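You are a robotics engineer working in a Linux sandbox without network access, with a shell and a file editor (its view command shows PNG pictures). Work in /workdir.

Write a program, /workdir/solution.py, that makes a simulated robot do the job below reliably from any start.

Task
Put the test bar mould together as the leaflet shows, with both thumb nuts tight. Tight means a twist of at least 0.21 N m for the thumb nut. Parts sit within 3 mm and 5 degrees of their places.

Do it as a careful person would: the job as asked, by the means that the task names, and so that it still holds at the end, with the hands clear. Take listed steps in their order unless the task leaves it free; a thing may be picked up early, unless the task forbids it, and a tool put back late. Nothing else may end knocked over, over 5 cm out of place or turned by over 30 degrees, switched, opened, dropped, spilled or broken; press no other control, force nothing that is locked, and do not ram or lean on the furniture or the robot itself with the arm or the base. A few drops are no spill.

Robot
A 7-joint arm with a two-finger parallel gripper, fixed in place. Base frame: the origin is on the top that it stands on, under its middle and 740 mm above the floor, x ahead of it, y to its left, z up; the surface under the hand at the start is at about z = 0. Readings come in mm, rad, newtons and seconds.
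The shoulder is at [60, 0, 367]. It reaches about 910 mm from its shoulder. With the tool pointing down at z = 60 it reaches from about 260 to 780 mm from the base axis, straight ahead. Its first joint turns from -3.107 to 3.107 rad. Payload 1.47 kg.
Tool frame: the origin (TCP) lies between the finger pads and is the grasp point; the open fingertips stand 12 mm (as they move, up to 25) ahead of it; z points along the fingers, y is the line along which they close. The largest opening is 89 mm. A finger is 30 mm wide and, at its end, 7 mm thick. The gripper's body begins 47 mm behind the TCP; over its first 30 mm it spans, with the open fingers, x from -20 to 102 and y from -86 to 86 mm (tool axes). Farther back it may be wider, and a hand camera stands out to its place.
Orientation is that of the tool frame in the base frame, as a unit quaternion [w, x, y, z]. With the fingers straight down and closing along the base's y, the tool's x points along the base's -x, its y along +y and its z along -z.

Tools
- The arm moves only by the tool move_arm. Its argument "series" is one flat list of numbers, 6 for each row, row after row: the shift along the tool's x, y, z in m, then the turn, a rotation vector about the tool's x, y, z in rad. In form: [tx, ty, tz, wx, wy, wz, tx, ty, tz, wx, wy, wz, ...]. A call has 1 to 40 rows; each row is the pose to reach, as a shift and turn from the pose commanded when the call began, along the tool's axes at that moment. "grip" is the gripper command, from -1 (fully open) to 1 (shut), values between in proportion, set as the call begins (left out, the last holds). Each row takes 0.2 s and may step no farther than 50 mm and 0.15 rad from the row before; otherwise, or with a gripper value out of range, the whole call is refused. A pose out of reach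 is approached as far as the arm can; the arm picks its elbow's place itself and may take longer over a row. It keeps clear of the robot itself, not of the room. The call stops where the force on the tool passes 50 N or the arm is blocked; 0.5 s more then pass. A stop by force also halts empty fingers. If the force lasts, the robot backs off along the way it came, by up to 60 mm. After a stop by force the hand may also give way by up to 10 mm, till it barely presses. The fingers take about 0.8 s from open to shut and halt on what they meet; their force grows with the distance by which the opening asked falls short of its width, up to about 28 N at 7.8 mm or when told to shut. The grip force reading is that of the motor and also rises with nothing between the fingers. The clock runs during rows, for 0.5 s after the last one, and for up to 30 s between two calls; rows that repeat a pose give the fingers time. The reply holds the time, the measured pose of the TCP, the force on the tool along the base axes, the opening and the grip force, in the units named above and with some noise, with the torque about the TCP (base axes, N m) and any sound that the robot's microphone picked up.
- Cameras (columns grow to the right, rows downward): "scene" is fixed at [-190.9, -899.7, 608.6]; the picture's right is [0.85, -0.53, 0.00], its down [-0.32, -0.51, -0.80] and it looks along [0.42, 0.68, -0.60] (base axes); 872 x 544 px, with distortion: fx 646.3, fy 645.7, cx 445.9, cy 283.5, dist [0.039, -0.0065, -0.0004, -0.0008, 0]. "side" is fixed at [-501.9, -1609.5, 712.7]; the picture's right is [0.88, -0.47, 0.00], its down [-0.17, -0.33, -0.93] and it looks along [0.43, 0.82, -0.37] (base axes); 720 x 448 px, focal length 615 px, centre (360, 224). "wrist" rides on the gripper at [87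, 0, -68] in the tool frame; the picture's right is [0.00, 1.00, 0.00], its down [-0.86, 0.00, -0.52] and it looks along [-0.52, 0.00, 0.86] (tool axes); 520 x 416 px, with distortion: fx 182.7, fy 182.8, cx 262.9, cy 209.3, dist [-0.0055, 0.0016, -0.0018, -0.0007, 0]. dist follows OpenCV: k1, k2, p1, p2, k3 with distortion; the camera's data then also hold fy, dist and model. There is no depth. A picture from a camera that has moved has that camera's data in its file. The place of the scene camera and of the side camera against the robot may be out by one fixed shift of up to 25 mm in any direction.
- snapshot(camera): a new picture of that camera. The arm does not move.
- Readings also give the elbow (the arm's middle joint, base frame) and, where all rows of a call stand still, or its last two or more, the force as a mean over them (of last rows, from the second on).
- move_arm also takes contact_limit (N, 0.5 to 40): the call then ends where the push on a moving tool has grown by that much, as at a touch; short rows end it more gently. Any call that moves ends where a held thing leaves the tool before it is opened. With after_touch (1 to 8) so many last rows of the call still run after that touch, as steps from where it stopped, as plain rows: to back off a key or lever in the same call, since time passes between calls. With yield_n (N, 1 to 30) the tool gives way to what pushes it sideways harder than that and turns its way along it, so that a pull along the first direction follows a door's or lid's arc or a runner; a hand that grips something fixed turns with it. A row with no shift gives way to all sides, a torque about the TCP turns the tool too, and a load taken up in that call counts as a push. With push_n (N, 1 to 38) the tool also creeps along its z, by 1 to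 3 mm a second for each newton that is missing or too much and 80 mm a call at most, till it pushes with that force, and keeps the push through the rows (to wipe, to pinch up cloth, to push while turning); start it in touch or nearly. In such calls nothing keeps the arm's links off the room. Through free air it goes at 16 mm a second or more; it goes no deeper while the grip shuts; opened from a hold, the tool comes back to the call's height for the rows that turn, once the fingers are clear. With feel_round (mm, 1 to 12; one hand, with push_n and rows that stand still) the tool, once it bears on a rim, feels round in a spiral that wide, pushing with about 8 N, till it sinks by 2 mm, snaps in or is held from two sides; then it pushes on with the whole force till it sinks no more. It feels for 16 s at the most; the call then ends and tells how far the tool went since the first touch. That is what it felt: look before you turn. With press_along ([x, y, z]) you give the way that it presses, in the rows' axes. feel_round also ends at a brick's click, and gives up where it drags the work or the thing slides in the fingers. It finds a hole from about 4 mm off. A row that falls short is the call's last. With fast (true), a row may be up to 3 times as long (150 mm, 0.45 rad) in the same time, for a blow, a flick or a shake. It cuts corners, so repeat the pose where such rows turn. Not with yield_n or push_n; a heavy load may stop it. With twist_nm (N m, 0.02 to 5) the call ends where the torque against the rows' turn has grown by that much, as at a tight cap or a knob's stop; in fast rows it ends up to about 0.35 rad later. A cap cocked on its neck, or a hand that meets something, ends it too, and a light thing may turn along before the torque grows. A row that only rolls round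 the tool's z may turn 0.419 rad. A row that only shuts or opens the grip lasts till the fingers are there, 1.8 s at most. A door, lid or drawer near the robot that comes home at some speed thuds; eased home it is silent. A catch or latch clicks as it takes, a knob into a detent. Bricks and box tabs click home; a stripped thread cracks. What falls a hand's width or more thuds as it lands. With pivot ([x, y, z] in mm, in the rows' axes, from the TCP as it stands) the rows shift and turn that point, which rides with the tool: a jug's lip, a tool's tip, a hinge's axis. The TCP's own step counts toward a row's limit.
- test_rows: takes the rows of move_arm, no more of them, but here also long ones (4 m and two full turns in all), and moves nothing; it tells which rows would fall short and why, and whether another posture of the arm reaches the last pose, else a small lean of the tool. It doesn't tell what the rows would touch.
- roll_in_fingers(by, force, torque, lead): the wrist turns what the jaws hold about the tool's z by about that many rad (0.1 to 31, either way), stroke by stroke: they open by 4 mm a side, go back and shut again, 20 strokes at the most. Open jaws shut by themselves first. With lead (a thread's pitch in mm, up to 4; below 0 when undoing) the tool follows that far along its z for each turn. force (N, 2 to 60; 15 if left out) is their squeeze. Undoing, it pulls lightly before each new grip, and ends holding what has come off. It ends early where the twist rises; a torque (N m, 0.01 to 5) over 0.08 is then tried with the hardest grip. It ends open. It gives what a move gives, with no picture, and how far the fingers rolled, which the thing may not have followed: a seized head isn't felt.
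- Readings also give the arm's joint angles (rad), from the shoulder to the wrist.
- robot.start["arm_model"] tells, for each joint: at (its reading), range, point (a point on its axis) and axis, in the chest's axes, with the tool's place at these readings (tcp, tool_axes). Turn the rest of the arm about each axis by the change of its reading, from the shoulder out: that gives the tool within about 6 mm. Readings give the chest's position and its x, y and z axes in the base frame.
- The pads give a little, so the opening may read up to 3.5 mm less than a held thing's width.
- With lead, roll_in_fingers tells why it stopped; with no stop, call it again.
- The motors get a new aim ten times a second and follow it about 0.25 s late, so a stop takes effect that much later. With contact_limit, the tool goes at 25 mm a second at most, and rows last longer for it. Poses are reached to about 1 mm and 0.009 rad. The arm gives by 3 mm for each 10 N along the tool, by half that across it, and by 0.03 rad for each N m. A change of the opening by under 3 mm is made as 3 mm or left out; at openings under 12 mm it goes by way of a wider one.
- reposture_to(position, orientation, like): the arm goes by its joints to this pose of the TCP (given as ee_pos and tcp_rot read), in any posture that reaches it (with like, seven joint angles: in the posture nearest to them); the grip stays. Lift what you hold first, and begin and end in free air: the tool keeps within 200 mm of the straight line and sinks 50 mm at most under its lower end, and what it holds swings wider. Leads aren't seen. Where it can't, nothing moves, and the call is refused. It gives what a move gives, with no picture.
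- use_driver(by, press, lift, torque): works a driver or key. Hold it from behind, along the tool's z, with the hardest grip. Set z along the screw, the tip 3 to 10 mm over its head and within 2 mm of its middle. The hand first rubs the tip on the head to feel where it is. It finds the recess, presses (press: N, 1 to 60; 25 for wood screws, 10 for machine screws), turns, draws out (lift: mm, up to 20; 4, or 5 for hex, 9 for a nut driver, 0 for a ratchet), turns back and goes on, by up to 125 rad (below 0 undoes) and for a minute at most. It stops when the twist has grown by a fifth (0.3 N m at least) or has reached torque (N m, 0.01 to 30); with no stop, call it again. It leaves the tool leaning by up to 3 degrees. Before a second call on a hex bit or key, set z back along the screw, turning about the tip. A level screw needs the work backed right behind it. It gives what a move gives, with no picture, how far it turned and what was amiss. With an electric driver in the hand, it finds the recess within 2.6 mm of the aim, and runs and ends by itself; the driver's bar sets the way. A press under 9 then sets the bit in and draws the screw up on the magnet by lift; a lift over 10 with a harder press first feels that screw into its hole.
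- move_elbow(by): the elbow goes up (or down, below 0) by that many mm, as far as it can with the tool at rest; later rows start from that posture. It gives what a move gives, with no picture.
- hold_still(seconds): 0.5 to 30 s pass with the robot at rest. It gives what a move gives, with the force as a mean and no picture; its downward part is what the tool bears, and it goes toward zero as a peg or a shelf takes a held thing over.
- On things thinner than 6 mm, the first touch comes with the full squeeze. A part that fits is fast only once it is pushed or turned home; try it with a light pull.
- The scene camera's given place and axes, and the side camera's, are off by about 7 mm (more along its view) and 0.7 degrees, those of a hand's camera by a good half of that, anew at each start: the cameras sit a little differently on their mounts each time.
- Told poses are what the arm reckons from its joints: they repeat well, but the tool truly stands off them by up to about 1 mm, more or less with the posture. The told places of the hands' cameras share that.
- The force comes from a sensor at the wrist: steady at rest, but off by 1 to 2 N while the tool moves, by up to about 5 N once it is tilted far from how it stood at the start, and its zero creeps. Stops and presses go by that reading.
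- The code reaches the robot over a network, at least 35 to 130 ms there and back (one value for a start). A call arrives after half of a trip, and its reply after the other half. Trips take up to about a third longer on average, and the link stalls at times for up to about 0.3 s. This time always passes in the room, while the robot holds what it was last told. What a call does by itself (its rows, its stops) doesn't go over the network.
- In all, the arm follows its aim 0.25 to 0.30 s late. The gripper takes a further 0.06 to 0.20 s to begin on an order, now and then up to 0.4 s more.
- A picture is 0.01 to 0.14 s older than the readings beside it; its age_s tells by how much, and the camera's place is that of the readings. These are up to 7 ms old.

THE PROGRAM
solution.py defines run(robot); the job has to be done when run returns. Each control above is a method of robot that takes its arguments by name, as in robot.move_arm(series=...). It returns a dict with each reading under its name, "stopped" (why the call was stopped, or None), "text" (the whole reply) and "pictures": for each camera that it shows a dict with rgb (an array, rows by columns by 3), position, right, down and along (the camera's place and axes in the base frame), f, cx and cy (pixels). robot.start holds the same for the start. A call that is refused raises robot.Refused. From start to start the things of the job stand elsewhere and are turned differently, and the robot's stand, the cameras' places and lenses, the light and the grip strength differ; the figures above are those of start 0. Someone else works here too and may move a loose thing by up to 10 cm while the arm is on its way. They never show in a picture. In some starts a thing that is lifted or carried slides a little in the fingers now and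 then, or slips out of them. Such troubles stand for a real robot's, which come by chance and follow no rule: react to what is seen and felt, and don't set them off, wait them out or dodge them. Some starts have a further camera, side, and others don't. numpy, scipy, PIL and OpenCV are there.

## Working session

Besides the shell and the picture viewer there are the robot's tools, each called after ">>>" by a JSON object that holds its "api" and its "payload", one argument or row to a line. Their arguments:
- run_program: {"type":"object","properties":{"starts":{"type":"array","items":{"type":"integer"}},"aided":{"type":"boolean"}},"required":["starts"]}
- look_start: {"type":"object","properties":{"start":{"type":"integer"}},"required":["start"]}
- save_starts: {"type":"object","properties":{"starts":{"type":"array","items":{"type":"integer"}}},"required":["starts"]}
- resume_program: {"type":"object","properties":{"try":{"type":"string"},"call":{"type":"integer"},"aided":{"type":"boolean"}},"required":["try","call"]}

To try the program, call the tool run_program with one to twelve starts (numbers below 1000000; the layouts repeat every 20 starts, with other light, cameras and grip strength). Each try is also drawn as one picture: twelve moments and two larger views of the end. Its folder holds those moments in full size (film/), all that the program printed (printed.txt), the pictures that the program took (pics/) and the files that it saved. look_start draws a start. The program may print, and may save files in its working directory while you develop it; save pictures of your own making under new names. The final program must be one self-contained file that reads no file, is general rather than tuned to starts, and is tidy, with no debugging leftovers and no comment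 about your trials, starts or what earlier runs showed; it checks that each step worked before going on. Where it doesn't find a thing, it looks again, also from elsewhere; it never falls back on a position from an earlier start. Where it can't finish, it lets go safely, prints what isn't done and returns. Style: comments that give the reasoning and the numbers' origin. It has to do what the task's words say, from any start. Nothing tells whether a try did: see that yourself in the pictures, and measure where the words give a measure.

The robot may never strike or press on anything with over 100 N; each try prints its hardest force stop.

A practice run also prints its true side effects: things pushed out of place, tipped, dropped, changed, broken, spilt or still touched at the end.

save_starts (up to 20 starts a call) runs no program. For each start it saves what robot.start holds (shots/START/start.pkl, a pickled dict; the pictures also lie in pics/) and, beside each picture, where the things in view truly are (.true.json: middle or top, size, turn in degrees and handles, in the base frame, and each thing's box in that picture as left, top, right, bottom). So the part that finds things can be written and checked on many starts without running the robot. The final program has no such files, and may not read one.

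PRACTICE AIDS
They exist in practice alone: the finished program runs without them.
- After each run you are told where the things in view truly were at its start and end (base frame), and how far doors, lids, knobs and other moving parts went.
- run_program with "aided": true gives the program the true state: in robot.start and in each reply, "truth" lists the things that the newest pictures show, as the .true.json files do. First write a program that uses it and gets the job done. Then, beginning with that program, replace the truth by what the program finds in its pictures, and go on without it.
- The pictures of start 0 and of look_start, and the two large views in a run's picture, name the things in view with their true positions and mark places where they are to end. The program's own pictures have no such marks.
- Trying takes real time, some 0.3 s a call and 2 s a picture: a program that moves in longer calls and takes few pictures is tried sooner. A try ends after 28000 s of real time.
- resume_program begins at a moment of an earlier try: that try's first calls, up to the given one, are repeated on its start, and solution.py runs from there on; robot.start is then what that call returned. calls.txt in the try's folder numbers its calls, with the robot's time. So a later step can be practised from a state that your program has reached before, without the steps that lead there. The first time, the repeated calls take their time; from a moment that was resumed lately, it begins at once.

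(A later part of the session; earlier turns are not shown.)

```bash
cd /workdir && cat src/d_*.py
```

```text
# -------------------------------------------------------------------- seeing

# Contrast is taken relative to the lightness, so that an edge counts the same in
# light and shade; this offset keeps the grain of dark areas down.
DARK = 20.0
CUBE_CORNERS = list(itertools.product((-1, 1), repeat=3))
CUBE_EDGES = np.vstack([np.roll(np.linspace((-1, y, z), (1, y, z), 120), k, 1) for y, z in oblong(1, 1) for k in range(3)])


class View:
    """A picture with its camera. `solids` are the boxes that block its sight."""

    def __init__(self, picture):
        self.rgb = np.asarray(picture["rgb"])
        left, _, right = np.linalg.svd(np.array([picture[k] for k in ("right", "down", "along")], float).T)
        self.told = np.eye(4)
        self.told[:3, :3], self.told[:3, 3] = left @ right, picture["position"]
        self.eye, self.tool, self.to_arm = self.told, None, None
        self.focal = np.array([picture["f"], picture.get("fy", picture["f"])], float)
        self.centre = np.array([picture["cx"], picture["cy"]], float)
        self.lens = np.array(picture.get("dist", [0] * 5), float)
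        # Channels: lightness, redness, blueness. Colour has half the grain of
        # lightness, and under glare it alone tells steel from the table.
        red, green, blue = cv2.split(cv2.GaussianBlur(self.rgb.astype(np.float32), (0, 0), 0.6))
        self.image = np.dstack([(red + green + blue) / 3, 2.2 * (red - green), 2.2 * (blue - green)])
        dx, dy = (cv2.Sobel(self.image, -1, *order, scale=1 / 8) / (self.image[..., :1] + DARK)
                  for order in ((1, 0), (0, 1)))
        self.tensor = np.dstack([(dx * dx).sum(2), (dx * dy).sum(2), (dy * dy).sum(2)])
        # The pixels that show the scene, and those of them that no known edge runs through.
        self.clear, self.fresh = np.ones((2, *self.rgb.shape[:2]), np.uint8)

    def mask_hand(self, tool, opening):
        self.tool = tool
        self.clear[:] = 1
        self.mask(tool @ joined(BODY, finger_boxes(opening)))

    def mask(self, solids):
        """Leave out the pixels that boxes near the camera cover."""
        height, width = self.clear.shape
        grid = np.stack(np.meshgrid(np.arange(1, width, 3), np.arange(1, height, 3)), -1)
        sights = np.c_[((grid - self.centre) / self.focal).reshape(-1, 2), np.ones(grid[..., 0].size)]
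        covered = hidden(self.eye[:3, 3], carry(self.eye, sights * 250), solids)
        clear = cv2.resize((~covered).reshape(grid.shape[:2]).astype(np.uint8), (width, height),
                           interpolation=cv2.INTER_NEAREST)
        self.clear &= cv2.erode(clear, np.ones((3, 3), np.uint8))

    def silhouette(self, solids, margin):
        """The pixels that some boxes cover, and those within a margin of them."""
        covered = np.zeros_like(self.clear)
        for corners in (self.pixels(carry(box, CUBE_CORNERS)) for box in solids):
            if corners.min() > -1e4:
                cv2.fillConvexPoly(covered, cv2.convexHull(corners.round().astype(np.int32)), 1)
        return cv2.dilate(covered, np.ones((2 * margin + 1,) * 2))

    def only(self, colour, known, solids):
        """This view for finding something new of a colour, among some solids: without the edges
        that have nothing like it beside them, or that lie within 2 px of those of known boxes."""
        view, points = copy.copy(self), np.array([carry(box, CUBE_EDGES) for box in known]).reshape(-1, 3)
        pixels = self.pixels(points).round().astype(int)
        shown = ((pixels >= 0) & (pixels < self.clear.shape[::-1])).all(1)
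        shown[shown] = ~hidden(self.eye[:3, 3], points[shown], solids)
        view.fresh = self.fresh.copy()
        view.fresh[pixels[shown, 1], pixels[shown, 0]] = 0
        view.fresh = cv2.erode(view.fresh, cv2.getStructuringElement(cv2.MORPH_CROSS, (3, 3)), iterations=2)
        logs = np.log(cv2.GaussianBlur(self.rgb.astype(np.float32), (0, 0), 1) + 4)
        tints, (low, high) = logs[..., ::2] - logs[..., 1:2], np.transpose(colour[:2])
        tints -= np.median(tints[self.clear > 0], 0)
        # Single pixels stray 0.1 farther than the medians that the ranges are for.
        like = ((tints > low - 0.1) & (tints < high + 0.1)).all(2).astype(np.uint8)
        if colour in VIVID:
            (hue, spread, least), (red, blue) = VIVID[colour], tints.transpose(2, 0, 1)
            like = ((np.abs(np.arctan2(blue, red) - hue) < spread) & (np.hypot(red, blue) > least)).astype(np.uint8)
            view.patches = like & self.clear & ~self.silhouette(known, 3)
        view.tensor = self.tensor * cv2.dilate(like, np.ones((7, 7)))[..., None]
        return view

    def pixels(self, points):
        """Where points show; far outside the picture if they are behind the lens."""
        local = carry(inverse(self.eye), points)
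        flat = np.clip(local[..., :2] / np.maximum(local[..., 2:], 1e-3), -2.5, 2.5)
        x, y = flat[..., 0], flat[..., 1]
        k1, k2, p1, p2, k3 = self.lens
        r = np.minimum(x * x + y * y, 4)
        gain = 1 + r * (k1 + r * (k2 + r * k3))
        bent = np.stack([x * gain + 2 * p1 * x * y + p2 * (r + 2 * x * x),
                         y * gain + 2 * p2 * x * y + p1 * (r + 2 * y * y)], -1)
        return np.where(local[..., 2:] > 5, bent * self.focal + self.centre, -1e4)

    def sample(self, image, pixels):
        pixels = pixels.astype(np.float32)
        return cv2.remap(image, pixels[..., 0], pixels[..., 1], cv2.INTER_LINEAR)

    def edge_maps(self, grid, others):
        """For a level grid of points: which of them the view sees, and how clearly
        (0 to 1) an edge runs through each in each of the 12 directions."""
        pixels = self.pixels(grid)
        seen = self.sample(self.clear & self.fresh, pixels) > 0
        xx, xy, yy = self.sample(self.tensor, pixels).transpose(2, 0, 1)
        per_y, per_x = np.gradient(pixels.astype(np.float32), axis=(0, 1))
        # Towards the horizon, many points crowd into one pixel and tell nothing.
        seen &= np.abs(per_x[..., 0] * per_y[..., 1] - per_x[..., 1] * per_y[..., 0]) > 0.1
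        seen[seen] = ~hidden(self.eye[:3, 3], grid[seen], others)
        maps = []
        for direction in np.arange(12) * PI / 12:
            u, v = (math.cos(direction) * per_x + math.sin(direction) * per_y).transpose(2, 0, 1)
            along = np.abs(u * u * xx + 2 * u * v * xy + v * v * yy) / (u * u + v * v + 1e-9)
            strength = np.maximum(0, np.sqrt(np.abs(xx + yy - along)) - 1.5 * np.sqrt(along) - 0.008)
            maps.append(cv2.dilate(strength / (strength + 0.03), np.ones((2, 2))))
        return seen, np.array(maps, np.float32) * seen

    def edges(self, part, reach, others):
        """Look for the part's visible edges within `reach` pixels. Gives their
        places on the part, the pixels and normals found, and a weight for each
        (0 where no edge shows)."""
        rows = part.shape.edges
        points = carry(part.at, rows[:, :3])
        at = self.pixels(points)
        along = self.pixels(carry(part.at, rows[:, :3] + 0.5 * rows[:, 3:6])) - at
        size = np.linalg.norm(along, axis=1, keepdims=True) + 1e-9
        normal = np.c_[-along[:, 1], along[:, 0]] / size
        steps = np.arange(-reach - 0.75, reach + 0.8, 0.25)
        window = at[:, None] + normal[:, None] * steps[:, None]
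        # A side face seen as a sliver blurs its two edges into one: skip those.
        sliver = ((self.pixels(carry(part.at, rows[:, :3] - rows[:, 6:] * [0, 0, 1])) - at) * normal).sum(1)
        seen = (self.sample(self.clear, window).all(1) & (size[:, 0] > 0.05) & ~((sliver > 0.4) & (sliver < 2.5))
                & ~hidden(self.eye[:3, 3], points, joined(part.solids, others)))
        if not seen.any():
            return rows[:0, :3], at[:0], normal[:0], np.zeros(0)
        at, normal, window, sliver = at[seen], normal[seen], window[seen], sliver[seen]
        slope, contrast = self.slopes(window, (along / size)[seen])
        # Where a side face shows, its lower edge follows the upper one: the pair
        # tells the two apart.
        lower = self.slopes(window + (normal * sliver[:, None])[:, None], (along / size)[seen])[1]
        merit = contrast / (contrast + 0.06) + 0.7 * (sliver[:, None] > 0.4) * lower / (lower + 0.06)
        steps = steps[2:-2]
        peak = (slope[:, 1:-1] >= slope[:, :-2]) & (slope[:, 1:-1] > slope[:, 2:])
        merit = (merit * np.minimum(1, contrast / 0.05) * np.exp(-(steps / reach) ** 2 / 2))[:, 1:-1] * peak
        index, best = np.arange(len(at)), merit.argmax(1)
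        before, top, after = (slope[index, best + k] for k in range(3))
        offset = steps[best + 1] + 0.25 * np.clip((before - after) / (2 * (before - 2 * top + after) - 1e-9), -1, 1)
        # Grain gives contrasts up to about 0.03; real edges mostly exceed 0.08.
        weight = np.clip((contrast[index, best + 1] - 0.03) / 0.05, 0, 1) * peak[index, best]
        return rows[seen, :3], at + normal * offset[:, None], normal, weight

    def slopes(self, window, along):
        """The change of colour over one pixel along rows of quarter-pixel steps,
        plain and relative to the lightness."""
        profile = sum(self.sample(self.image, window + k * along[:, None]) for k in (-1, 0, 1)) / 3
        slope = np.linalg.norm(profile[:, 4:] - profile[:, :-4], axis=2)
        return slope, slope / (profile[:, 2:-2, 0] + DARK)


def match(part, views, others):
    """The share of the part's visible edge samples that show within a pixel of
    where they should, and how many are visible."""
    hits = count = 0
    for view in views:
        places, found, normal, weight = view.edges(part, 1.5, others)
        if len(places):
            due = view.pixels(carry(part.at, places))
            hit, fresh = np.abs(((due - found) * normal).sum(1)) < 1, view.sample(view.fresh, due[None])[0] > 0
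            hits, count = hits + (weight * hit)[fresh].sum(), count + fresh.sum()
    return hits / max(count, 1), count


def spill(part, views):
    """Of the pixels on and round a part that have its vivid colour, the share that it
    leaves unexplained. Up to 20 of them may be grain."""
    if part.shape.colour not in VIVID:
        return 0
    on, around = (sum(int((view.patches & view.silhouette(part.solids, margin)).sum()) for view in views) for margin in (2, 15))
    return 1 - on / (around + 20)


def splashes(views, centre, radius, others):
    """The places within a square, on the table or the mould, at which some views
    agree that a small thing has their vivid colour; the two clearest."""
    ticks, found = np.arange(-radius, radius, 4.0), []
    for z in (10, 30, 55):
        grid, seen, coloured = np.stack(np.meshgrid(centre[0] + ticks, centre[1] + ticks, z), -1)[:, :, 0], 0.5, 0
        for view in views:
            pixels = view.pixels(grid)
            sees = view.sample(view.clear, pixels) > 0
            sees[sees] = ~hidden(view.eye[:3, 3], grid[sees], others)
            seen, coloured = seen + sees, coloured + sees * view.sample(view.patches, pixels)
        score = cv2.blur(coloured / seen, (4, 4)) - cv2.blur(coloured / seen, (25, 25))
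        found.append(np.c_[grid[score > 0.35], score[score > 0.35]])
    found = np.vstack(found)
    return thinned(found[:, :3], -found[:, 3], 80, 2)[0]


def tint(part, views, others):
    """How much redder, bluer and lighter than the table round it a part's top is."""
    top = carry(part.solids[0], ring(0, 0, 1, 0.6, 8)[:, :3])
    # A part over the table's level may lie on the mould, which hides the table near it.
    table = ring(*part.at[:2, 3], 0, part.shape.length / 2 + (45 if part.at[2, 3] < 14 else 110), 24)[:, :3]
    medians = []
    for points in (top, table):
        colours = []
        for view in views:
            pixels = view.pixels(points)[None]
            seen = (view.sample(view.clear, pixels)[0] > 0) & ~hidden(view.eye[:3, 3], points, others)
            colours.append(view.sample(view.rgb, pixels)[0, seen])
        logs = np.log(np.vstack(colours) + 4.0)
        medians.append(np.median(np.c_[logs[:, ::2] - logs[:, 1:2], logs[:, 1]], 0) if len(logs) else np.full(3, np.nan))
    return medians[0] - medians[1]


def right_colour(part, views, others):
    return all(low < value < high for value, (low, high) in zip(tint(part, views, others), part.shape.colour))


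def fit(parts, views, spread, others, reaches=(4, 2.5, 1.5, 1.5), mount=None):
    """Move the parts till their edges lie on those in the views (robust
    Gauss-Newton). `spread` is how far each may be off in its own six axes.
    With `mount`, the camera's seat on the hand is solved for as well and
    returned, and each view may be off as much as the arm's readings are."""
    spreads = [spread] * len(parts)
    if mount is not None:
        spreads += [(0.8, 0.8, 0.8, 0.006, 0.006, 0.006)] + [(0.4, 0.4, 0.4, 0.001, 0.001, 0.001)] * len(views)
    stiffness = np.maximum(np.concatenate(spreads), 1e-5) ** -2.0
    state = np.zeros((len(spreads), 6))
    origins = [part.at for part in parts]

    def apply():
        for part, origin, six in zip(parts, origins, state):
            part.at = origin @ twist(six)
        for view, six in zip(views, state[len(parts) + 1:]):
            view.eye = view.told @ mount @ twist(state[len(parts)] + six)

    apply()
    for reach in reaches:
        found = [(i, j, view.edges(part, reach, joined(others, solids_of(p for p in parts if p is not part))))
                 for i, part in enumerate(parts) for j, view in enumerate(views)]
        for _ in range(3):
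            normal_matrix, gradient = np.diag(stiffness), stiffness * state.ravel()
            for i, j, (places, pixels, normal, weight) in found:
                view, to_eye = views[j], inverse(views[j].eye) @ parts[i].at
                local = carry(to_eye, places)
                miss = ((view.pixels(carry(parts[i].at, places)) - pixels) * normal).sum(1)
                pull = np.c_[normal, -(normal * local[:, :2]).sum(1) / local[:, 2]] * view.focal[0] / local[:, 2:]
                slopes = np.zeros((len(miss), len(state), 6))
                slopes[:, i] = np.c_[pull @ to_eye[:3, :3], np.cross(places, pull @ to_eye[:3, :3])]
                if mount is not None:
                    slopes[:, len(parts)] = slopes[:, len(parts) + 1 + j] = -np.c_[pull, np.cross(local, pull)]
                slopes = slopes.reshape(len(miss), state.size)
                # Samples on one edge err together, so each counts as good to 0.6 px only.
                weight = weight / (1 + (miss / (0.3 * reach)) ** 2) / 0.6 ** 2
                normal_matrix = normal_matrix + slopes.T @ (slopes * weight[:, None])
                gradient = gradient + slopes.T @ (weight * miss)
            state -= np.linalg.solve(normal_matrix, gradient).reshape(-1, 6)
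            apply()
    return None if mount is None else mount @ twist(state[len(parts)])


def refit(part, views, spread, others, starts, good):
    """Fit a part from the first of some poses and, unless a `good` share of its
    edges then match, from the others too. Gives the share at the best pose."""
    tried = []
    for part.at in starts:
        fit([part], views, spread, others)
        share, count = match(part, views, others)
        # The first pose is the likeliest; another has to beat it by more than the
        # half-dozen samples that may match by chance.
        tried.append((share - (0.02 + 6 / (count + 1)) * bool(tried), share, part.at))
        if tried[0][1] > good:
            break
    _, share, part.at = max(tried, key=lambda entry: entry[0])
    return share


class EdgeField:
    """How clearly some views show an edge, in each direction, at the points of a
    grid: a square round a place and a margin round that, at some heights."""

    def __init__(self, views, centre, radius, margin, heights, others, cell):
        self.centre, self.heights, self.cell = centre, heights, cell
        self.size, self.margin = 2 * round(radius / cell) + 1, math.ceil(margin / cell) + 1
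        ticks = (np.arange(self.size + 2 * self.margin) - self.size // 2 - self.margin) * cell
        self.maps = np.zeros((13, len(heights), len(ticks), len(ticks)), np.float32)
        for level, z in enumerate(heights):
            grid = np.stack(np.meshgrid(centre[0] + ticks, centre[1] + ticks, z), -1)[:, :, 0]
            seen = strength = 0
            for view in views:
                sees, shows = view.edge_maps(grid, others)
                seen, strength = seen + sees, strength + shows
            # What no view sees counts as a faint edge.
            self.maps[:12, level] = (strength + 0.05) / (seen + 0.2)
        # The 13th map is for steep edges.
        self.maps[12] = self.maps[:12].max(0)

    def best(self, sketch, attitudes, most):
        """The best (score, pose) pairs for a sketch at some attitudes: it is slid over
        the maps, and lifted as far as they reach."""
        size = self.size
        best, best_lift, best_attitude = np.zeros((3, size, size), np.float32)
        for index, attitude in enumerate(attitudes):
            rows = moved(sketch, attitude)
            cells = np.round(rows[:, :2] / self.cell).astype(int) + self.margin
            levels = np.abs(rows[:, 2:3] - self.heights).argmin(1)
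            turns = np.round(np.arctan2(rows[:, 4], rows[:, 3]) * 12 / PI).astype(int) % 12
            lifts = len(self.heights) - levels.max()
            scores = np.zeros((lifts, size, size), np.float32)
            for (x, y), level, turn in zip(cells, levels, np.where(np.abs(rows[:, 5]) > 0.45, 12, turns)):
                scores += self.maps[turn, level:level + lifts, y:y + size, x:x + size]
            better = scores.max(0) > best
            chosen = scores[:, better]
            best[better], best_lift[better], best_attitude[better] = chosen.max(0), chosen.argmax(0), index
        peaks = np.argwhere(best == cv2.dilate(best, np.ones((7, 7))))
        return [(best[y, x], pose(*(self.centre + (np.array([x, y]) - size // 2) * self.cell), best_lift[y, x] * self.cell)
                 @ attitudes[int(best_attitude[y, x])]) for y, x in peaks[np.argsort(-best[tuple(peaks.T)])[:most]]]


def headings(shape, span, cell):
    """Turns up to a span, so close together that a shape's ends move by about a cell and a half."""
    return np.linspace(0, span, math.ceil(span * (shape.radius / cell + 2) / 1.6), endpoint=False)


def seek(shape, views, centre, radius, others, cell=2.0, most=8):
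    """The likeliest poses of a shape that stands on the table, within a square round `centre`."""
    field = EdgeField(views, centre, radius, shape.radius, np.unique(shape.sketch[:, 2].round(1)), others, cell)
    return [at for _, at in field.best(shape.sketch, [pose(yaw=yaw) for yaw in headings(shape, shape.period, cell)], most)]


def seek_fallen(shape, field, leaning):
    """The likeliest poses of a shape that may lie on something and, if asked, lean
    on it. Small parts look much the same at many headings, so each sector has its say."""
    length, width, height = shape.size
    # The steps move the ends and the sides by 4 mm; nothing here holds an end up by over 55.
    pitches = np.arange(0, min(0.95, 55 / length), 8 / length)
    rolls = np.arange(0, 0.65, 9 / max(width, height))
    tilts = [(sign * pitch, side * roll) for pitch, roll in itertools.product(pitches, rolls)
             for sign in ((1, -1) if pitch and shape.period > PI else (1,)) for side in ((1, -1) if roll else (1,))]
    found, sketch = [], shape.sketch[::1 + len(shape.sketch) // 40]
    at_rest = [([(pitch, 0)], shape.period) for pitch in (0, *LEANING.get(shape, []))]
    for group, span in at_rest + [(tilts[1:], 2 * PI)] * leaning:
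        rested = [at_height(tilted(*tilt), shape.solids, 0) for tilt in group]
        sectors = np.array_split(headings(shape, span, field.cell), math.ceil(span / 0.8))
        guesses = [guess for yaws in sectors
                   for guess in field.best(sketch, [pose(yaw=yaw) @ at for yaw in yaws for at in rested], 3)]
        found += [at for _, at in sorted(guesses, key=lambda guess: -guess[0])[:10]]
    return found


def mount_by_fingers(views):
    """A first guess at how far the camera sits off its told place: the shift
    that lays the outline of the open, black fingers on that in the pictures."""
    half = FULL_OPENING / 2
    rims = [((-12, half, 11), (12, half, 11), (0, 0, 1)), ((-14, half, 8), (-14, half, -20), (-1, 0, 0)),
            ((15, half + 3, 11.5), (15, half + 7, 11.5), (0, 0, 1)), ((15, half + 8, 9), (15, half + 8, -4), (0, 1, 0))]
    rim = np.vstack([np.c_[np.linspace(a, b, 6), np.tile(out, (6, 1))] for a, b, out in rims])
    rim = np.vstack([rim, rim * [1, -1, 1, 1, -1, 1]])
    view = views[0]
    # The fingers are the only thing that is dark in every picture.
    lightness = np.log(np.max([v.image[..., 0] for v in views], 0) + DARK)
    shift = np.zeros(3)
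    for step in (2.2, 0.3):
        shifts = shift + step * np.array(list(itertools.product(range(-9, 10), repeat=3)))
        outside, inside = (view.sample(lightness, view.pixels(
            carry(view.tool, rim[:, :3] + side * (0.6 + step / 2) * rim[:, 3:])
            - (shifts @ view.told[:3, :3].T)[:, None])) for side in (1, -1))
        shift = shifts[(outside - inside).sum(1).argmax()]
    return pose(*shift)
```

```bash
cd /workdir && cat src/e_*.py
```

```text
# ----------------------------------------------------------------- the scene

TABLE = boxes((-1500, 1500, -1500, 1500, -50, 0))
# The stand's foot under the slab.
FOOT = boxes((-110, 80, -80, 160, 0, 68))
# A wall may stand right behind the leaflet's foot (in its frame).
WALL = boxes((-1000, 1000, 200, 300, 0, 1000))
# Well over the leaflet, which at 265 mm is the tallest thing on the table.
SURVEY_HEIGHT = 350.0
COUNTS = {shape: len(places) for shape, places in seats()}
# How far a part's pose may be off in its own axes before a fit, for fit().
ON_TABLE = (3, 3, 0, 0, 0, 0.03)
# From close by, the arm's errors also seem to lift and tilt things a little.
AS_SEEN = (3, 3, 1.5, 0.004, 0.004, 0.02)


class Scene:
    """What is known to be where, and the looking that tells it. `placed` lists the
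    (shape, seat) of the parts in the mould, `lost` parts as they were last seen."""

    def __init__(self, robot, arm):
        self.robot, self.arm = robot, arm
        self.told_mount, self.mount = None, np.eye(4)
        self.plate = self.leaflet = self.holder = None
        self.loose, self.placed, self.lost = [], [], []
        self.mould_in_doubt = False
        self.random = np.random.default_rng(0)

    def solids(self, *without):
        parts = [self.plate, self.leaflet, self.holder, *self.loose]
        return solids_of(part for part in parts if part and part not in without)

    def around(self, *parts):
        """What the hand must not touch when it handles some parts."""
        return joined(self.solids(*parts), self.leaflet.at @ WALL)

    def obstacles(self):
        # Until the leaflet is found, it may stand anywhere.
        return joined(TABLE, self.around(), solids_of(self.lost)) if self.leaflet else shifted(TABLE, z=275)

    def headroom(self):
        """The height at which fingertips and loads travel: 20 mm over the studs and the parts."""
        return max(STUD_TOP, highest(solids_of(self.loose + self.lost))) + 20

    def snapshot(self):
        return View(self.robot.snapshot(camera="wrist")["pictures"]["wrist"])

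    def mounted(self, view):
        view.eye = view.told @ self.mount
        view.mask_hand(view.told @ inverse(self.told_mount), self.arm.opening)
        return view

    def look(self, past_load=True):
        view = self.mounted(self.snapshot())
        if past_load and len(self.arm.load):
            view.mask(view.tool @ self.arm.load)
        # Pictures and readings place the tool up to 1 mm apart.
        view.to_arm = self.arm.tool @ inverse(view.tool)
        return view

    def look_at(self, target, away, earlier, slant):
        """A picture of a point from about `away` mm, if possible with the camera on
        another side than in the earlier views. A slant view tells heights better."""
        options = []
        for yaw, pitch, far in itertools.product(np.arange(12) * PI / 6, (0.3, 0, -0.3, -0.6), (1, 1.4)):
            tool = pointing_down(0, 0, 0, yaw, pitch)
            # The fingers hide the picture's lower part, so aim above its middle.
            tool[:3, 3] = target - carry(tool @ self.told_mount, [0, -0.3 * far * away, far * away])
            if clearance(tool @ self.arm.carried(), joined(self.obstacles(), stand_boxes(tool))) < 25:
                continue
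            eye = carry(tool, self.told_mount[:3, 3])
            blind = hidden(eye, target + ring(0, 0, 0, 0.3 * away)[:, :3], joined(stand_boxes(tool), self.solids()), 70).mean()
            alike = [math.cos(yaw - heading(view.tool)) for view in earlier]
            cost = self.arm.strain(tool) + 6 * blind + 0.7 * sum(alike) + 2 * pitch ** 2 + 5 * far
            if slant:
                # Some chance in the choice makes a second search differ from the first.
                close = [0.7 - np.linalg.norm(eye - view.eye[:3, 3]) / away for view in earlier]
                cost += 2.2 * pitch + 1.5 * max([0, *alike]) + 9 * max([0, *close]) + self.random.uniform(0, 0.5)
            options.append((cost, tool))
        for _, tool in sorted(options, key=lambda option: option[0])[:6]:
            try:
                self.arm.travel(self.obstacles(), tool)
                return self.look()
            except Setback:
                continue
        raise Setback("no place to look at %s from" % np.round(target))

    def look_from_sides(self, target, away, count=3, slant=True):
        """Some pictures of a point, as far as they can be had."""
        views = []
        for _ in range(count):
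            with contextlib.suppress(Setback):
                views.append(self.look_at(target, away, views, slant))
        return views

    def look_round(self, x, y):
        """Three pictures from high above a place, a third of a turn apart. They
        also give a first calibration of the camera."""
        views, mounts, yaw = [], [], heading(self.arm.aim)
        for turn in (0, 2 * PI / 3, -2 * PI / 3):
            self.arm.travel(self.obstacles(), pointing_down(x, y, SURVEY_HEIGHT, yaw + turn))
            views.append(self.snapshot())
            mounts.append(untwist(inverse(self.arm.tool) @ views[-1].told))
        self.told_mount = twist(np.mean(mounts, 0))
        self.mount = mount_by_fingers([self.mounted(view) for view in views])
        return [self.mounted(view) for view in views]

    def spot(self, shape, views, centre, radius, wanted=1, cell=2.0):
        """Up to `wanted` new parts of a shape that the views show, best first."""
        others, found, chosen = joined(SLAB, self.solids()), [], []
        for at, mistake in itertools.product(seek(shape, views, centre, radius, others, cell, 12 + 4 * wanted),
                                             [pose(), *MISTAKES.get(shape, [])]):
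            part = Part(shape, at @ mistake)
            if self.plausible(part, views, others):
                # Plate and leaflet come first, when the camera's tilt is not yet well known.
                fit([part], views, (2 * cell, 2 * cell, 0, 0, 0, 0.1), others, mount=None if self.leaflet else self.mount)
                share, count = match(part, views, others)
                # Few visible samples can match by chance.
                found.append((share * count / (count + len(shape.sketch) / 2), part))
        found.sort(key=lambda pair: -pair[0])
        for merit, part in found:
            # Shadows and the furniture's edges match up to 0.55, and 0.65 for the row's long lines.
            if merit > {ROW: 0.7, PLATE: 0.5, LEAFLET: 0.5}.get(shape, 0.6) and clearance(part.solids, solids_of(chosen)) > 0:
                chosen.append(part)
        print('spot', shape.name, wanted, ' '.join('%.2f' % m for m, p in found if p in chosen or clearance(p.solids, solids_of(chosen)) > 0)[:30])  #dev
        return chosen[:wanted]

    def plausible(self, part, views, others):
        """Not inside something else, and right in colour; a leaflet faces the plate."""
        if clearance(part.solids, joined(FOOT, others)) < -3:
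            return False
        if part.shape is LEAFLET:
            return carry(inverse(part.at), self.plate.at[:3, 3])[1] < 0
        return right_colour(part, views, others)

    def find_plate(self):
        """Look round from above the hand's start, then from in front of the arm."""
        start = self.arm.aim[:2, 3]
        self.arm.move(pointing_down(*start, SURVEY_HEIGHT, heading(self.arm.aim)), opening=FULL_OPENING)
        for place in (start, (380, 0), (300, -250), (300, 250)):
            views = self.look_round(*place)
            for self.plate in self.spot(PLATE, views, place, 520, cell=3):
                self.calibrate(views)
                return views
        raise Setback("the base plate was not found")

    def find_leaflet(self, views):
        for target in ([0, 0, 0], [0, 200, 0], [0, -200, 0]):
            views += self.look_from_sides(carry(self.plate.at, target), 400, 2, slant=False)
            self.calibrate(views)
            for self.leaflet in self.spot(LEAFLET, views, self.plate.at[:2, 3], 360, cell=4):
                self.note_fixtures()
                return
        raise Setback("the leaflet, which the hand has to keep clear of, was not found")

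    def note_fixtures(self):
        # The forearm stays over the mould's height everywhere.
        self.arm.fixtures = joined(SLAB, shifted(TABLE, z=PLATE_TOP + BAR_HEIGHT), self.leaflet.solids, self.leaflet.at @ WALL)

    def orient_plate(self, views):
        """The outline leaves a half turn open; the short pins, which stand out
        from the smooth top, settle it."""
        pins = np.array([[(x, y, PLATE_TOP + z) for z in (3, 8, 13)] for x, y in SHORT_PINS])
        turns = [self.plate.at, self.plate.at @ pose(yaw=PI)]
        contrasts = [cv2.GaussianBlur(view.tensor[..., ::2].sum(2), (0, 0), 1) for view in views]
        evidence = [sum(np.log(0.01 + np.sqrt(view.sample(busy, view.pixels(carry(at, pins)))).mean(1)).sum()
                        for view, busy in zip(views, contrasts)) for at in turns]
        print('pins', np.round(evidence, 1))  #dev
        self.plate.at = turns[int(np.argmax(evidence))]

    def lying(self, shape):
        return [part for part in self.loose if part.shape.kind is shape]

    def missing(self, shape):
        return COUNTS[shape] - len(self.lying(shape)) - sum(kind is shape for kind, _ in self.placed)

    def place(self, shape, seat):
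        self.placed.append((shape, seat))
        self.plate.shape = assembled(self.placed)

    def collect(self, views, shape):
        """Add the missing parts of a shape that the views show."""
        if shape is not DIVIDER:
            self.loose += self.spot(shape, views, self.plate.at[:2, 3], 620, self.missing(shape))
            return
        for row in self.spot(ROW, views, self.plate.at[:2, 3], 620):
            self.holder = Part(HOLDER, row.at)
            self.loose += [Part(DIVIDER, row.at @ at) for at in IN_HOLDER]

    def calibrate(self, views):
        """Solve for the camera's seat on the hand, with all that is found so far."""
        for _ in range(2):
            self.mount = fit([self.plate] + self.loose, views, ON_TABLE,
                             joined(SLAB, self.solids(self.plate, self.holder, *self.loose)), mount=self.mount)

    def survey(self):
        """Find the plate and the leaflet from high up, then the parts from lower down,
        with more views for as long as one is missing."""
        far, near = self.find_plate(), []
        self.find_leaflet(far)
        for again in (False, True, True):
            if any(map(self.missing, COUNTS)):
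                near += [view for x, away in ((-320, 280), (0, 210), (320, 280))
                         for view in self.look_from_sides(carry(self.plate.at, [x, 0, 0]), away, 2, slant=again)]
                self.take_stock(far, near)
        self.outline_table()

    def outline_table(self):
        """The table reaches at least as far as the things on it."""
        corners = [carry(box, [(x, y, -1) for x, y in oblong(1, 1)]) for box in self.solids()]
        self.arm.table = cv2.convexHull(np.vstack([SHOULDER, *corners])[:, :2].astype(np.float32))

    def take_stock(self, far, near):
        """The plainest parts come first: they improve the calibration that the others need."""
        self.calibrate(far + near)
        self.orient_plate(far[-2:] + near)
        for shape in filter(self.missing, (DIVIDER, STRAP, BLOCK, BAR, NUT)):
            self.collect(near, shape)
            self.calibrate(far + near)
        print('mount', six(self.mount), 'plate', show(self.plate.at), [self.missing(shape) for shape in COUNTS])  #dev

    def confirm(self, view, target, spread=ON_TABLE):
        """Fit a loose part and its neighbours in a new view. Those that should show
        but don't are taken off the list, to be searched for."""
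        near = [part for part in self.loose if distance(part.at, target.at) < 200]
        for part in near:
            others, before = joined(SLAB, self.solids(part, self.holder)), part.at
            fit([part], [view], spread, others)
            share, count = match(part, [view], others)
            if part is target: print('confirm %.2f %d' % (share, count), six(inverse(before) @ part.at), len(near))  #dev
            if part is not target:
                part.at = before
            if share < 0.55 and part is target or share < 0.3 and count > len(part.shape.sketch) / 2:
                print('lost', part.shape.name, show(before), '%.2f %d' % (share, count))  #dev
                part.at = before
                self.lose(part)
        if any(part not in self.loose for part in near):
            raise Setback("a part is no longer where it was")

    def lose(self, part):
        self.loose.remove(part)
        self.lost.append(part)

    def evidence(self, part, views, others):
        """Fit a guess at a fallen part. Gives by how many edge samples it beats the
        65 in a hundred that a wrong guess can match, and whether it rests on something."""
        shape, (length, width, height) = part.shape, part.shape.size
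        rest = min([0, *LEANING.get(shape, [])], key=lambda pitch: abs(math.sin(pitch) + part.at[2, 0]))
        leans = np.abs(part.at[2, :3] - tilted(rest)[2, :3]).max() > 0.005
        fit([part], views, (4, 4, 4, leans * 6 / max(width, height), leans * 5 / max(length, height), 5 / length), others)
        if shape is LYING_NUT:
            # It is round, so its y can be taken to be level.
            axis = pose(z=height / 2)
            part.at = part.at @ axis @ tilted(0, -math.atan2(*part.at[2, 1:3])) @ inverse(axis)
        if leans and clearance(part.solids, joined(FOOT, others)) > 3:
            # With nothing to lean on, it can only rest on the table.
            level = at_height(levelled(part.at) @ tilted(rest), shape.solids, 0)
            part.at = shifted(level, *(part.solids - level @ shape.solids)[0, :2, 3])
            return self.evidence(part, views, others)
        solid, (share, count) = joined(TABLE, FOOT, others), match(part, views, others)
        # It can't be inside anything, but for pins in its holes, its ends in slots and a millimetre's error.
        if overlap(part.solids, solid) > 0.25 or not right_colour(part, views, others):
            return -math.inf, False
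        # Two more free angles always match a little better.
        return (count * (share - 0.65 - 0.04 * leans - 0.6 * spill(part, views)),
                clearance(part.solids, solid) < 3 and lowest(part.solids) > -3 and part.at[2, 2] > 0.6)

    def sifted(self, kind, views):
        """Some views with all left out that can't be a missing part of a kind."""
        others = joined(SLAB, self.solids())
        alike = self.lying(kind) + [Part(kind, self.plate.at @ seat) for shape, seat in self.placed if shape is kind]
        return [view.only(kind.colour, solids_of(alike) if kind.colour in VIVID else others, others) for view in views]

    def recognise(self, kind, views, centre, radius, expected=None):
        """The parts of a kind that some views may show round a place, in any stance,
        best first. Round an `expected` one, they may also lean and lie higher up."""
        others = joined(SLAB, self.solids())
        views = self.sifted(kind, views)
        field = EdgeField(views, centre, radius, kind.radius + 25, np.arange(0, 100 if expected else 70, 3.0), others, 3)

        def rate(guesses, trust=1.0):
            return sorted(((trust * merit, rests, part) for part in guesses
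                           for merit, rests in [self.evidence(part, views, others)]), key=lambda entry: -entry[0])

        def near(part):
            sway = np.array([1, 1, 0]) * (part.at[2, 2] < 0.9999) + [0, 0, 1]
            return [Part(part.shape, shifted(part.at @ twist(np.r_[0, 0, 0, turn * sway * 2 / part.shape.radius]), *shift * 2.5))
                    for shift, turn in self.random.normal(0, 1, (8, 2, 3))]

        rated = rate(Part(shape, at @ mistake) for shape in STANCES[kind] for at in seek_fallen(shape, field, bool(expected))
                     for mistake in [pose(), *MISTAKES.get(shape, [])])
        # A fit can end on a neighbouring edge, so the best guesses are tried again from close by.
        for best in (4, 3, 2):
            rated = sorted(rated + rate(guess for _, _, part in rated[:best] for guess in near(part)), key=lambda entry: -entry[0])
        if expected:
            # It is believed over a near tie, such as between a lying block's two ends.
            rated += rate(near(expected), 1.25)
        rated = sorted(((merit, part) for merit, rests, part in rated if rests and merit > 10), key=lambda pair: -pair[0])
        print('recognise', kind.name, np.round(centre), len(views), [('%.0f' % m, p.shape.name[-7:], '%.2f' % match(p, views, others)[0], six(p.at)) for m, p in rated[:1] + [r for r in rated if r[1].shape is not rated[0][1].shape or distance(r[1].at, rated[0][1].at) > 6][:1]])  #dev
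        for _, part in rated:
            if lowest(part.solids) < 3:
                part.at = at_height(part.at, part.shape.solids, 0)
        return [part for _, part in rated]

    def add_found(self, parts):
        self.loose += parts[:1]
        self.lost = [part for part in self.lost if self.missing(part.shape.kind)]

    def glimpses(self, kind, views, centre, radius):
        """The places round a centre where some views seem to show a missing part of a kind."""
        if kind.colour in VIVID:
            return splashes(self.sifted(kind, views), centre, radius, joined(SLAB, self.solids()))
        return [part.solids[0, :3, 3] for part in self.recognise(kind, views, centre, radius)[:1]]

    def follow_up(self, kind, views, centre):
        """Look closely at each place where some views seem to show a missing part."""
        for place in self.glimpses(kind, views, centre, 330):
            print('glimpse', kind.name, place.round())  #dev
            if self.missing(kind):
                close = self.look_from_sides(place, 180)
                self.add_found(self.recognise(kind, close, place[:2], 40 + kind.radius / 2, Part(kind, pose(*place))))

    def search(self, shape):
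        """Look for each lost part round the place where it was last seen: a person moves
        things by up to 100 mm, and they mostly fall less far. Those of a shape that are
        still missing are sought all over the table."""
        for last in list(self.lost):
            kind, centre = last.shape.kind, last.at[:2, 3]
            if self.missing(kind):
                views = self.look_from_sides(np.r_[centre, 15 + last.shape.height / 2], 200)
                found = self.recognise(kind, views, centre, 115, last)
                self.add_found(found)
                if not found:
                    self.follow_up(kind, views, centre)
        for x in (0, -350, 350):
            if self.missing(shape):
                centre = carry(self.plate.at, [x, 0, 0])
                self.follow_up(shape, self.look_from_sides(centre, 300), centre[:2])

    def mould_in(self, views):
        """The mould's pose as some views have it. It stands loose, so it may have slid."""
        mould, others = Part(self.plate.shape, self.plate.at), joined(SLAB, self.solids(self.plate))
        slides = [pose(x, y, 0, yaw) for x, y, yaw in itertools.product((0, -5, 5), (0, -5, 5), (0, -0.05, 0.05))]
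        share = refit(mould, views, AS_SEEN, others, self.plate.at @ slides, 0.7)
        print('plate', six(inverse(self.plate.at) @ mould.at), '%.2f %d' % match(mould, views[-1:], others))  #dev
        if share < 0.55:
            self.mould_in_doubt = True
            raise Setback("the mould is not where it was")
        if distance(self.plate.at, mould.at) > 3 or angle_between(self.plate.at, mould.at) > 0.02:
            self.plate.at = pose(*mould.at[:2, 3], 0, heading(mould.at))
        return mould.at

    def find_mould_again(self):
        views, old = self.look_from_sides(self.plate.at[:3, 3], 280), self.plate.at
        mould, others = Part(self.plate.shape, old), joined(SLAB, self.solids(self.plate))
        found = seek(PLATE, views, old[:2, 3], 130, others) if views else []
        # The outline leaves a half turn open; the nearer heading is the likelier.
        starts = [min(at, at @ pose(yaw=PI), key=lambda at: angle_between(at, old)) for at in found]
        if refit(mould, views, ON_TABLE, others, [old] + starts, 0.8) < 0.55:
            raise Setback("the mould was not found again")
        print('mould again', show(old), show(mould.at))  #dev
        self.plate.at, self.mould_in_doubt = mould.at, False

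    def sits(self, part, seat, views):
        """Whether some views show a part at a pose in the plate's frame. It is also
        looked for higher up and aslant, where it may have stuck."""
        expected = self.mould_in(views) @ seat
        starts = [expected @ twist([0, 0, lift, 0, tilt, 0]) for lift in range(0, 33, 4)
                  for tilt in (0, 0.08, -0.08, 0.16, -0.16) if abs(tilt) * part.shape.length / 2 < lift + 2]
        share = refit(part, views, (1, 1, 1, 0.005, 0.01, 0.02), joined(SLAB, self.solids(part)), starts, 0.75)
        print('sits', part.shape.name, six(inverse(expected) @ part.at), '%.2f' % share)  #dev
        # The task allows 3 mm and 0.087 rad.
        return share > 0.5 and distance(part.at, expected) < 2.9 and angle_between(part.at, expected) < 0.06

    def seated(self, part, seat, views):
        """As sits(), but a second look from close by has the last word against a part."""
        return self.sits(part, seat, views) or self.sits(part, seat, self.look_from_sides((self.plate.at @ seat)[:3, 3], 170))

    def vacant(self, shape, places):
        """The seats still to fill. Those near the robot are the hardest, so they come
        first and get the choice of parts."""
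        return sorted((seat for seat in places if not any(kind is shape and distance(at, seat) < 1 for kind, at in self.placed)),
                      key=lambda seat: (self.plate.at @ seat)[0, 3])

    def inspect(self, shape):
        """Look at the parts of one step from three sides. Any that doesn't sit counts as loose again."""
        views = self.look_from_sides(carry(self.plate.at, [0, 0, PLATE_TOP]), 200)
        self.mould_in(views)
        for seat in [seat for kind, seat in self.placed if kind is shape]:
            self.placed = [entry for entry in self.placed if entry[1] is not seat]
            self.plate.shape = assembled(self.placed)
            self.loose.append(Part(shape, self.plate.at @ seat))
            if self.seated(self.loose[-1], seat, views):
                self.loose.pop()
                self.place(shape, seat)
            else:
                print('! unseated', shape.name)  #dev
                self.lose(self.loose[-1])
```

```bash
cd /workdir && cat src/f_*.py
```

```text
# ------------------------------------------------------------------ planning

# (cost, pitch) of the hand on a part: upright is best.
PITCHES = [(8 * pitch ** 2, pitch) for pitch in (0, 0.15, -0.15, 0.3, -0.3, 0.5, -0.5, 0.7, -0.7, 0.9, -0.9)]
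# For a quarter turn, the hand leans one way to take the part and the other way to put
# it down. It can lean farther, and sees more, with the camera on its upper side.
LEANS = [(0, 1.0), (0.3, 0.85), (0.5, 1.12), (0.8, 0.7), (0.8, -0.57), (1.2, -0.72), (1.3, -0.45), (1.5, -0.1), (1.5, 0)]
# Points on a finger's pad, from the middle of its tip.
PAD = np.array([(x, 0, -z) for x in range(-15, 16) for z in range(25)], float)

# The part, its pose as the hold sees it, the tool's pose in its frame, and
# the pose in the plate's frame to bring it to.
Plan = collections.namedtuple("Plan", "part start hold goal")


@functools.lru_cache(maxsize=None)
def holds(shape, turning):
    """The ways to hold a shape, as (cost, tool pose in its frame): deep and in the middle is best."""
    found, half_length = [], shape.size[0] / 2
    behind_pads = np.array([box for box in hand_boxes(shape.width) if box[2, 3] < -20])
    for (rank, depth), offset, (cost, pitch) in itertools.product(enumerate(shape.depths), shape.offsets,
                                                                  LEANS if turning else PITCHES):
        # A pitched fingertip leads with a corner; what counts is where the pad bears.
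        tips = pointing_down(0, 0, shape.height - depth + 15 * abs(math.sin(pitch)), PI * (turning and pitch <= 0), pitch)
        points = carry(tips, PAD)
        shift = shape.solids[0, 0, 3] + offset - points[points[:, 2] < shape.height, 0].mean()
        if turning:
            # The pads must not stand out beyond the end that goes down.
            shift = min(shift, half_length - 1.5 - points[:, 0].max())
        hold = shifted(tips, x=shift) @ pose(z=-tip_ahead(shape.width))
        cost += 0.6 * rank + (offset / (0.2 * shape.length)) ** 2
        if turning:
            # The pads' area on the part; a nut offers only its middle half. The longer
            # the part, the more it takes to keep it from swinging.
            flat = (0.5 if shape.kind is NUT else 1, 1, 1)
            bite = (np.abs(carry(inverse(shape.solids[0]), points + [shift, 0, 0])) < flat).all(1).sum()
            if bite < 0.65 * shape.size[0] or clearance(hold @ behind_pads, shape.solids) < 2:
                continue
            found.append((cost + 30 / bite, hold))
        else:
            # A part that is not the same after a half turn can be held from either end.
            found += [(cost, pose(yaw=turn) @ hold) for turn in ((0, PI) if shape.period > PI else (0,))]
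    return found


def backed_off(tool):
    """The pose 25 mm higher from which open fingers get round a part: not straight
    above if the part leans, since they have to move along its sides."""
    up = np.array([0, 0, 1]) - tool[2, 1] * tool[:3, 1]
    return shifted(tool, *(25 * up / np.linalg.norm(up)))


class Planner:
    """Chooses how to take a part so that it can also be put where it belongs."""

    def __init__(self, arm, scene):
        self.arm, self.scene = arm, scene
        self.shunned = []  # tool poses at which something went wrong

    def effort(self, tool, hand, others, *onward):
        """The cost of coming down to a tool pose and going on from there; infinite
        if the hand would touch something or the arm can't do it."""
        if lowest(tool @ hand) < 0.5 or lowest(tool @ joined(BODY, CAMERA)) < 6:
            return math.inf
        entry = backed_off(tool)
        top = at_height(entry, hand, max(self.scene.headroom() + 25, lowest(entry @ hand)))
        way = [tool, blend(tool, entry, 0.5), entry, blend(entry, top, 0.3), top] + steps_through([tool, *onward], 40, 0.3)
        gap = min(min(clearance(t @ hand, others, 6), clearance(t @ hand, stand_boxes(t), 6) - 0.5) for t in way)
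        if gap < 1:
            return math.inf
        failed = sum(distance(tool, other) < 20 and angle_between(tool, other) < 0.2 for other in self.shunned)
        return ((6 - gap) / 3) ** 2 + self.arm.strain(top, tool, *onward) + 4 * failed

    def best_places(self, shape, places, frame, hold, others):
        """Of some places (cost, pose in a frame) for a shape, those that are easiest to reach with a hold."""
        hand, rated = hand_boxes(shape.opening, shape.width), []
        options = [(cost + self.arm.strain(frame @ at @ hold), cost, at) for cost, at in places
                   if clearance(frame @ at @ hold @ hand, others, 2) >= 1]
        # The strain at the place itself is quick to reckon, and the effort is never less.
        for least, cost, at in sorted(options, key=lambda option: option[0]):
            if least < min([effort + 1 for effort, _ in rated], default=math.inf):
                rated.append((cost + self.effort(frame @ at @ hold, hand, others), at))
        return sorted((pair for pair in rated if pair[0] < math.inf), key=lambda pair: pair[0])[:2]

    def choose(self, parts, goals, turning=False):
        """The cheapest plan that takes one of some like parts to one of the goals
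        (cost, pose in the plate's frame), or None: a best-first search."""
        shape, scene = parts[0].shape, self.scene
        order, refused = itertools.count(), set()

        def allowed(tool):
            if tool.tobytes() in refused or not self.arm.allows(tool):
                refused.add(tool.tobytes())
            return tool.tobytes() not in refused

        def with_goal(plan):
            return [(more, plan._replace(goal=goal)) for more, goal in
                    self.best_places(shape, goals, scene.plate.at, plan.hold, scene.around(*parts))]

        def with_part(plan):
            return [(more, plan._replace(part=part, start=start)) for part in parts for more, start in
                    self.best_places(shape, shape.alike([(0, part.at)]), np.eye(4), plan.hold, scene.around(part))]

        # A plan is filled in step by step: the hold, then the end that offers less choice.
        queue = sorted((cost, next(order), Plan(None, None, hold, None)) for cost, hold in holds(shape, turning))
        while queue:
            cost, _, plan = heapq.heappop(queue)
            steps = []
            if plan.goal is None and (plan.part or len(goals) <= 12):
                steps = with_goal(plan)
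            elif plan.part is None:
                steps = with_part(plan)
            elif allowed(scene.plate.at @ plan.goal @ plan.hold) and allowed(plan.start @ plan.hold):
                print('plan %.1f' % cost, shape.name, show(plan.start), six(inverse(pointing_down(0, 0, 0, 0)) @ plan.hold), show(plan.goal), len(refused))  #dev
                return plan
            for more, step in steps:
                heapq.heappush(queue, (cost + more, next(order), step))
        return None

    def spare_places(self, part, turning=False):
        """Free places on the table to set a part down at, turned or as it is, as goals.
        Best are those with room for a leaning hand, at an easy reach and near."""
        scene, spots, costs = self.scene, [], []
        others = joined(FOOT, SLAB, scene.around(part))
        for spot in itertools.product(range(0, 700, 25), range(-600, 600, 25)):
            reach = math.hypot(*(spot - SHOULDER[:2]))
            if 250 < reach < 620 and cv2.pointPolygonTest(self.arm.table, spot, True) > 10:
                room = clearance(pose(*spot) @ boxes((-1, 1, -1, 1, 0, 100)), others, 130)
                spots.append(spot)
                costs.append(abs(reach - 420) / 100 + ((130 - room) / 50) ** 2 + math.hypot(*(spot - part.at[:2, 3])) / 400)
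        shape, turn = (part.shape.onto, inverse(part.shape.turn)) if turning else (part.shape, np.eye(4))
        places = [(cost + self.next_turn(shape, at, others), inverse(scene.plate.at) @ at @ turn)
                  for spot, cost in zip(*thinned(np.array(spots), np.array(costs), 70, 5))
                  for at in (pose(*spot, 0, yaw) for yaw in np.arange(8) * PI / 4) if clearance(at @ shape.solids, others) > 20]
        return [place for place in places if place[0] < math.inf]

    def next_turn(self, shape, at, others):
        """What it would cost to take a part from a pose for the next turn that it needs."""
        if not isinstance(shape, Tipped):
            return 0
        hand, hold = hand_boxes(shape.opening), min(holds(shape, True), key=lambda pair: pair[0])[1]
        return min(self.effort(at @ pose(yaw=yaw) @ hold, hand, others) for yaw in ((0,) if shape.period > PI else (0, PI)))

    def shifts(self, part):
        """Ways to slide a part, as (cost, shift): to where it has room round it and is within reach."""
        # What it rests on is no obstacle.
        body, found = shifted(part.solids, z=3), []
        others = joined(FOOT, self.scene.solids(part))
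        others = others[[clearance(body, box[None]) > -1 for box in others]]
        least = min(2, clearance(body, others)) - 0.5
        for length, way in itertools.product((15, 35, 60, 110, 170), np.arange(16) * PI / 8):
            shift = length * np.array([math.cos(way), math.sin(way)])
            end, rooms = part.at[:2, 3] + shift, [clearance(shifted(body, *step), others) for step in np.linspace(shift, 0 * shift, 8)]
            reach = math.hypot(*(end - SHOULDER[:2]))
            if min(rooms) > least and cv2.pointPolygonTest(self.arm.table, end.tolist(), True) > -15:
                found.append((length / 100 + ((30 - rooms[0]) / 8) ** 2 + max(0, reach - 630, 230 - reach) / 10
                              + max(0, 25 - clearance(shifted(body, *shift, 50), SLAB)) / 4, shift))
        return sorted(found, key=lambda pair: pair[0])[:4]

    def drag(self, part):
        """For a part that the fingers can't take where it lies: the pose, in its frame, of
        the shut fingers on its top, and the shift to draw it by. They may lean, with a
        corner on it, to reach farther."""
        hand, others, options = hand_boxes(0), self.scene.around(part), []
        out = part.at[:2, 3] - SHOULDER[:2]
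        for (cost, shift), share, pitch, turn in itertools.product(
                self.shifts(part), (0, 0.35, -0.35, 0.6, -0.6), (0, 0.4, 0.7, 0.9, 1.05), np.arange(4) * PI / 2):
            tool = (pointing_down(*carry(part.solids[0], [share, 0, 1]), math.atan2(out[1], out[0]) + turn, pitch)
                    @ pose(15 * (pitch > 0), 0, -tip_ahead(0)))
            options.append((cost + 3 * share ** 2 + pitch + self.effort(tool, hand, others, shifted(tool, *shift)), tool, shift))
        for cost, tool, shift in sorted(options, key=lambda option: option[0]):
            if cost < math.inf and self.arm.allows(tool):
                return inverse(part.at) @ tool, shift
        raise Setback("the fingers can't get at the %s" % part.shape.name)

    def stroke(self, seat):
        """The tool poses between which to roll a nut: upright, with the fingertips 3 mm
        over its seat, and as far apart as the arm has room for."""
        hand, others, options = hand_boxes(NUT.opening), self.scene.solids(), []
        for yaw, length in itertools.product(np.arange(12) * PI / 6, (2.8, 2.0, 1.2)):
            start = self.scene.plate.at @ seat @ pointing_down(0, 0, 3 + tip_ahead(NUT.width), yaw)
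            end = start @ pose(yaw=length)
            options.append((self.effort(start, hand, others, end) - length, start, end))
        for cost, start, end in sorted(options, key=lambda option: option[0]):
            # Near its column, the robot wants more room for the camera at some headings.
            if cost < math.inf and all(map(self.arm.allows, [start, *steps_through([start, end], 1, 0.35)])):
                print('stroke %.1f' % cost, show(start), show(end))  #dev
                return start, end
        raise Setback("the hand has no room to turn the nut")
```

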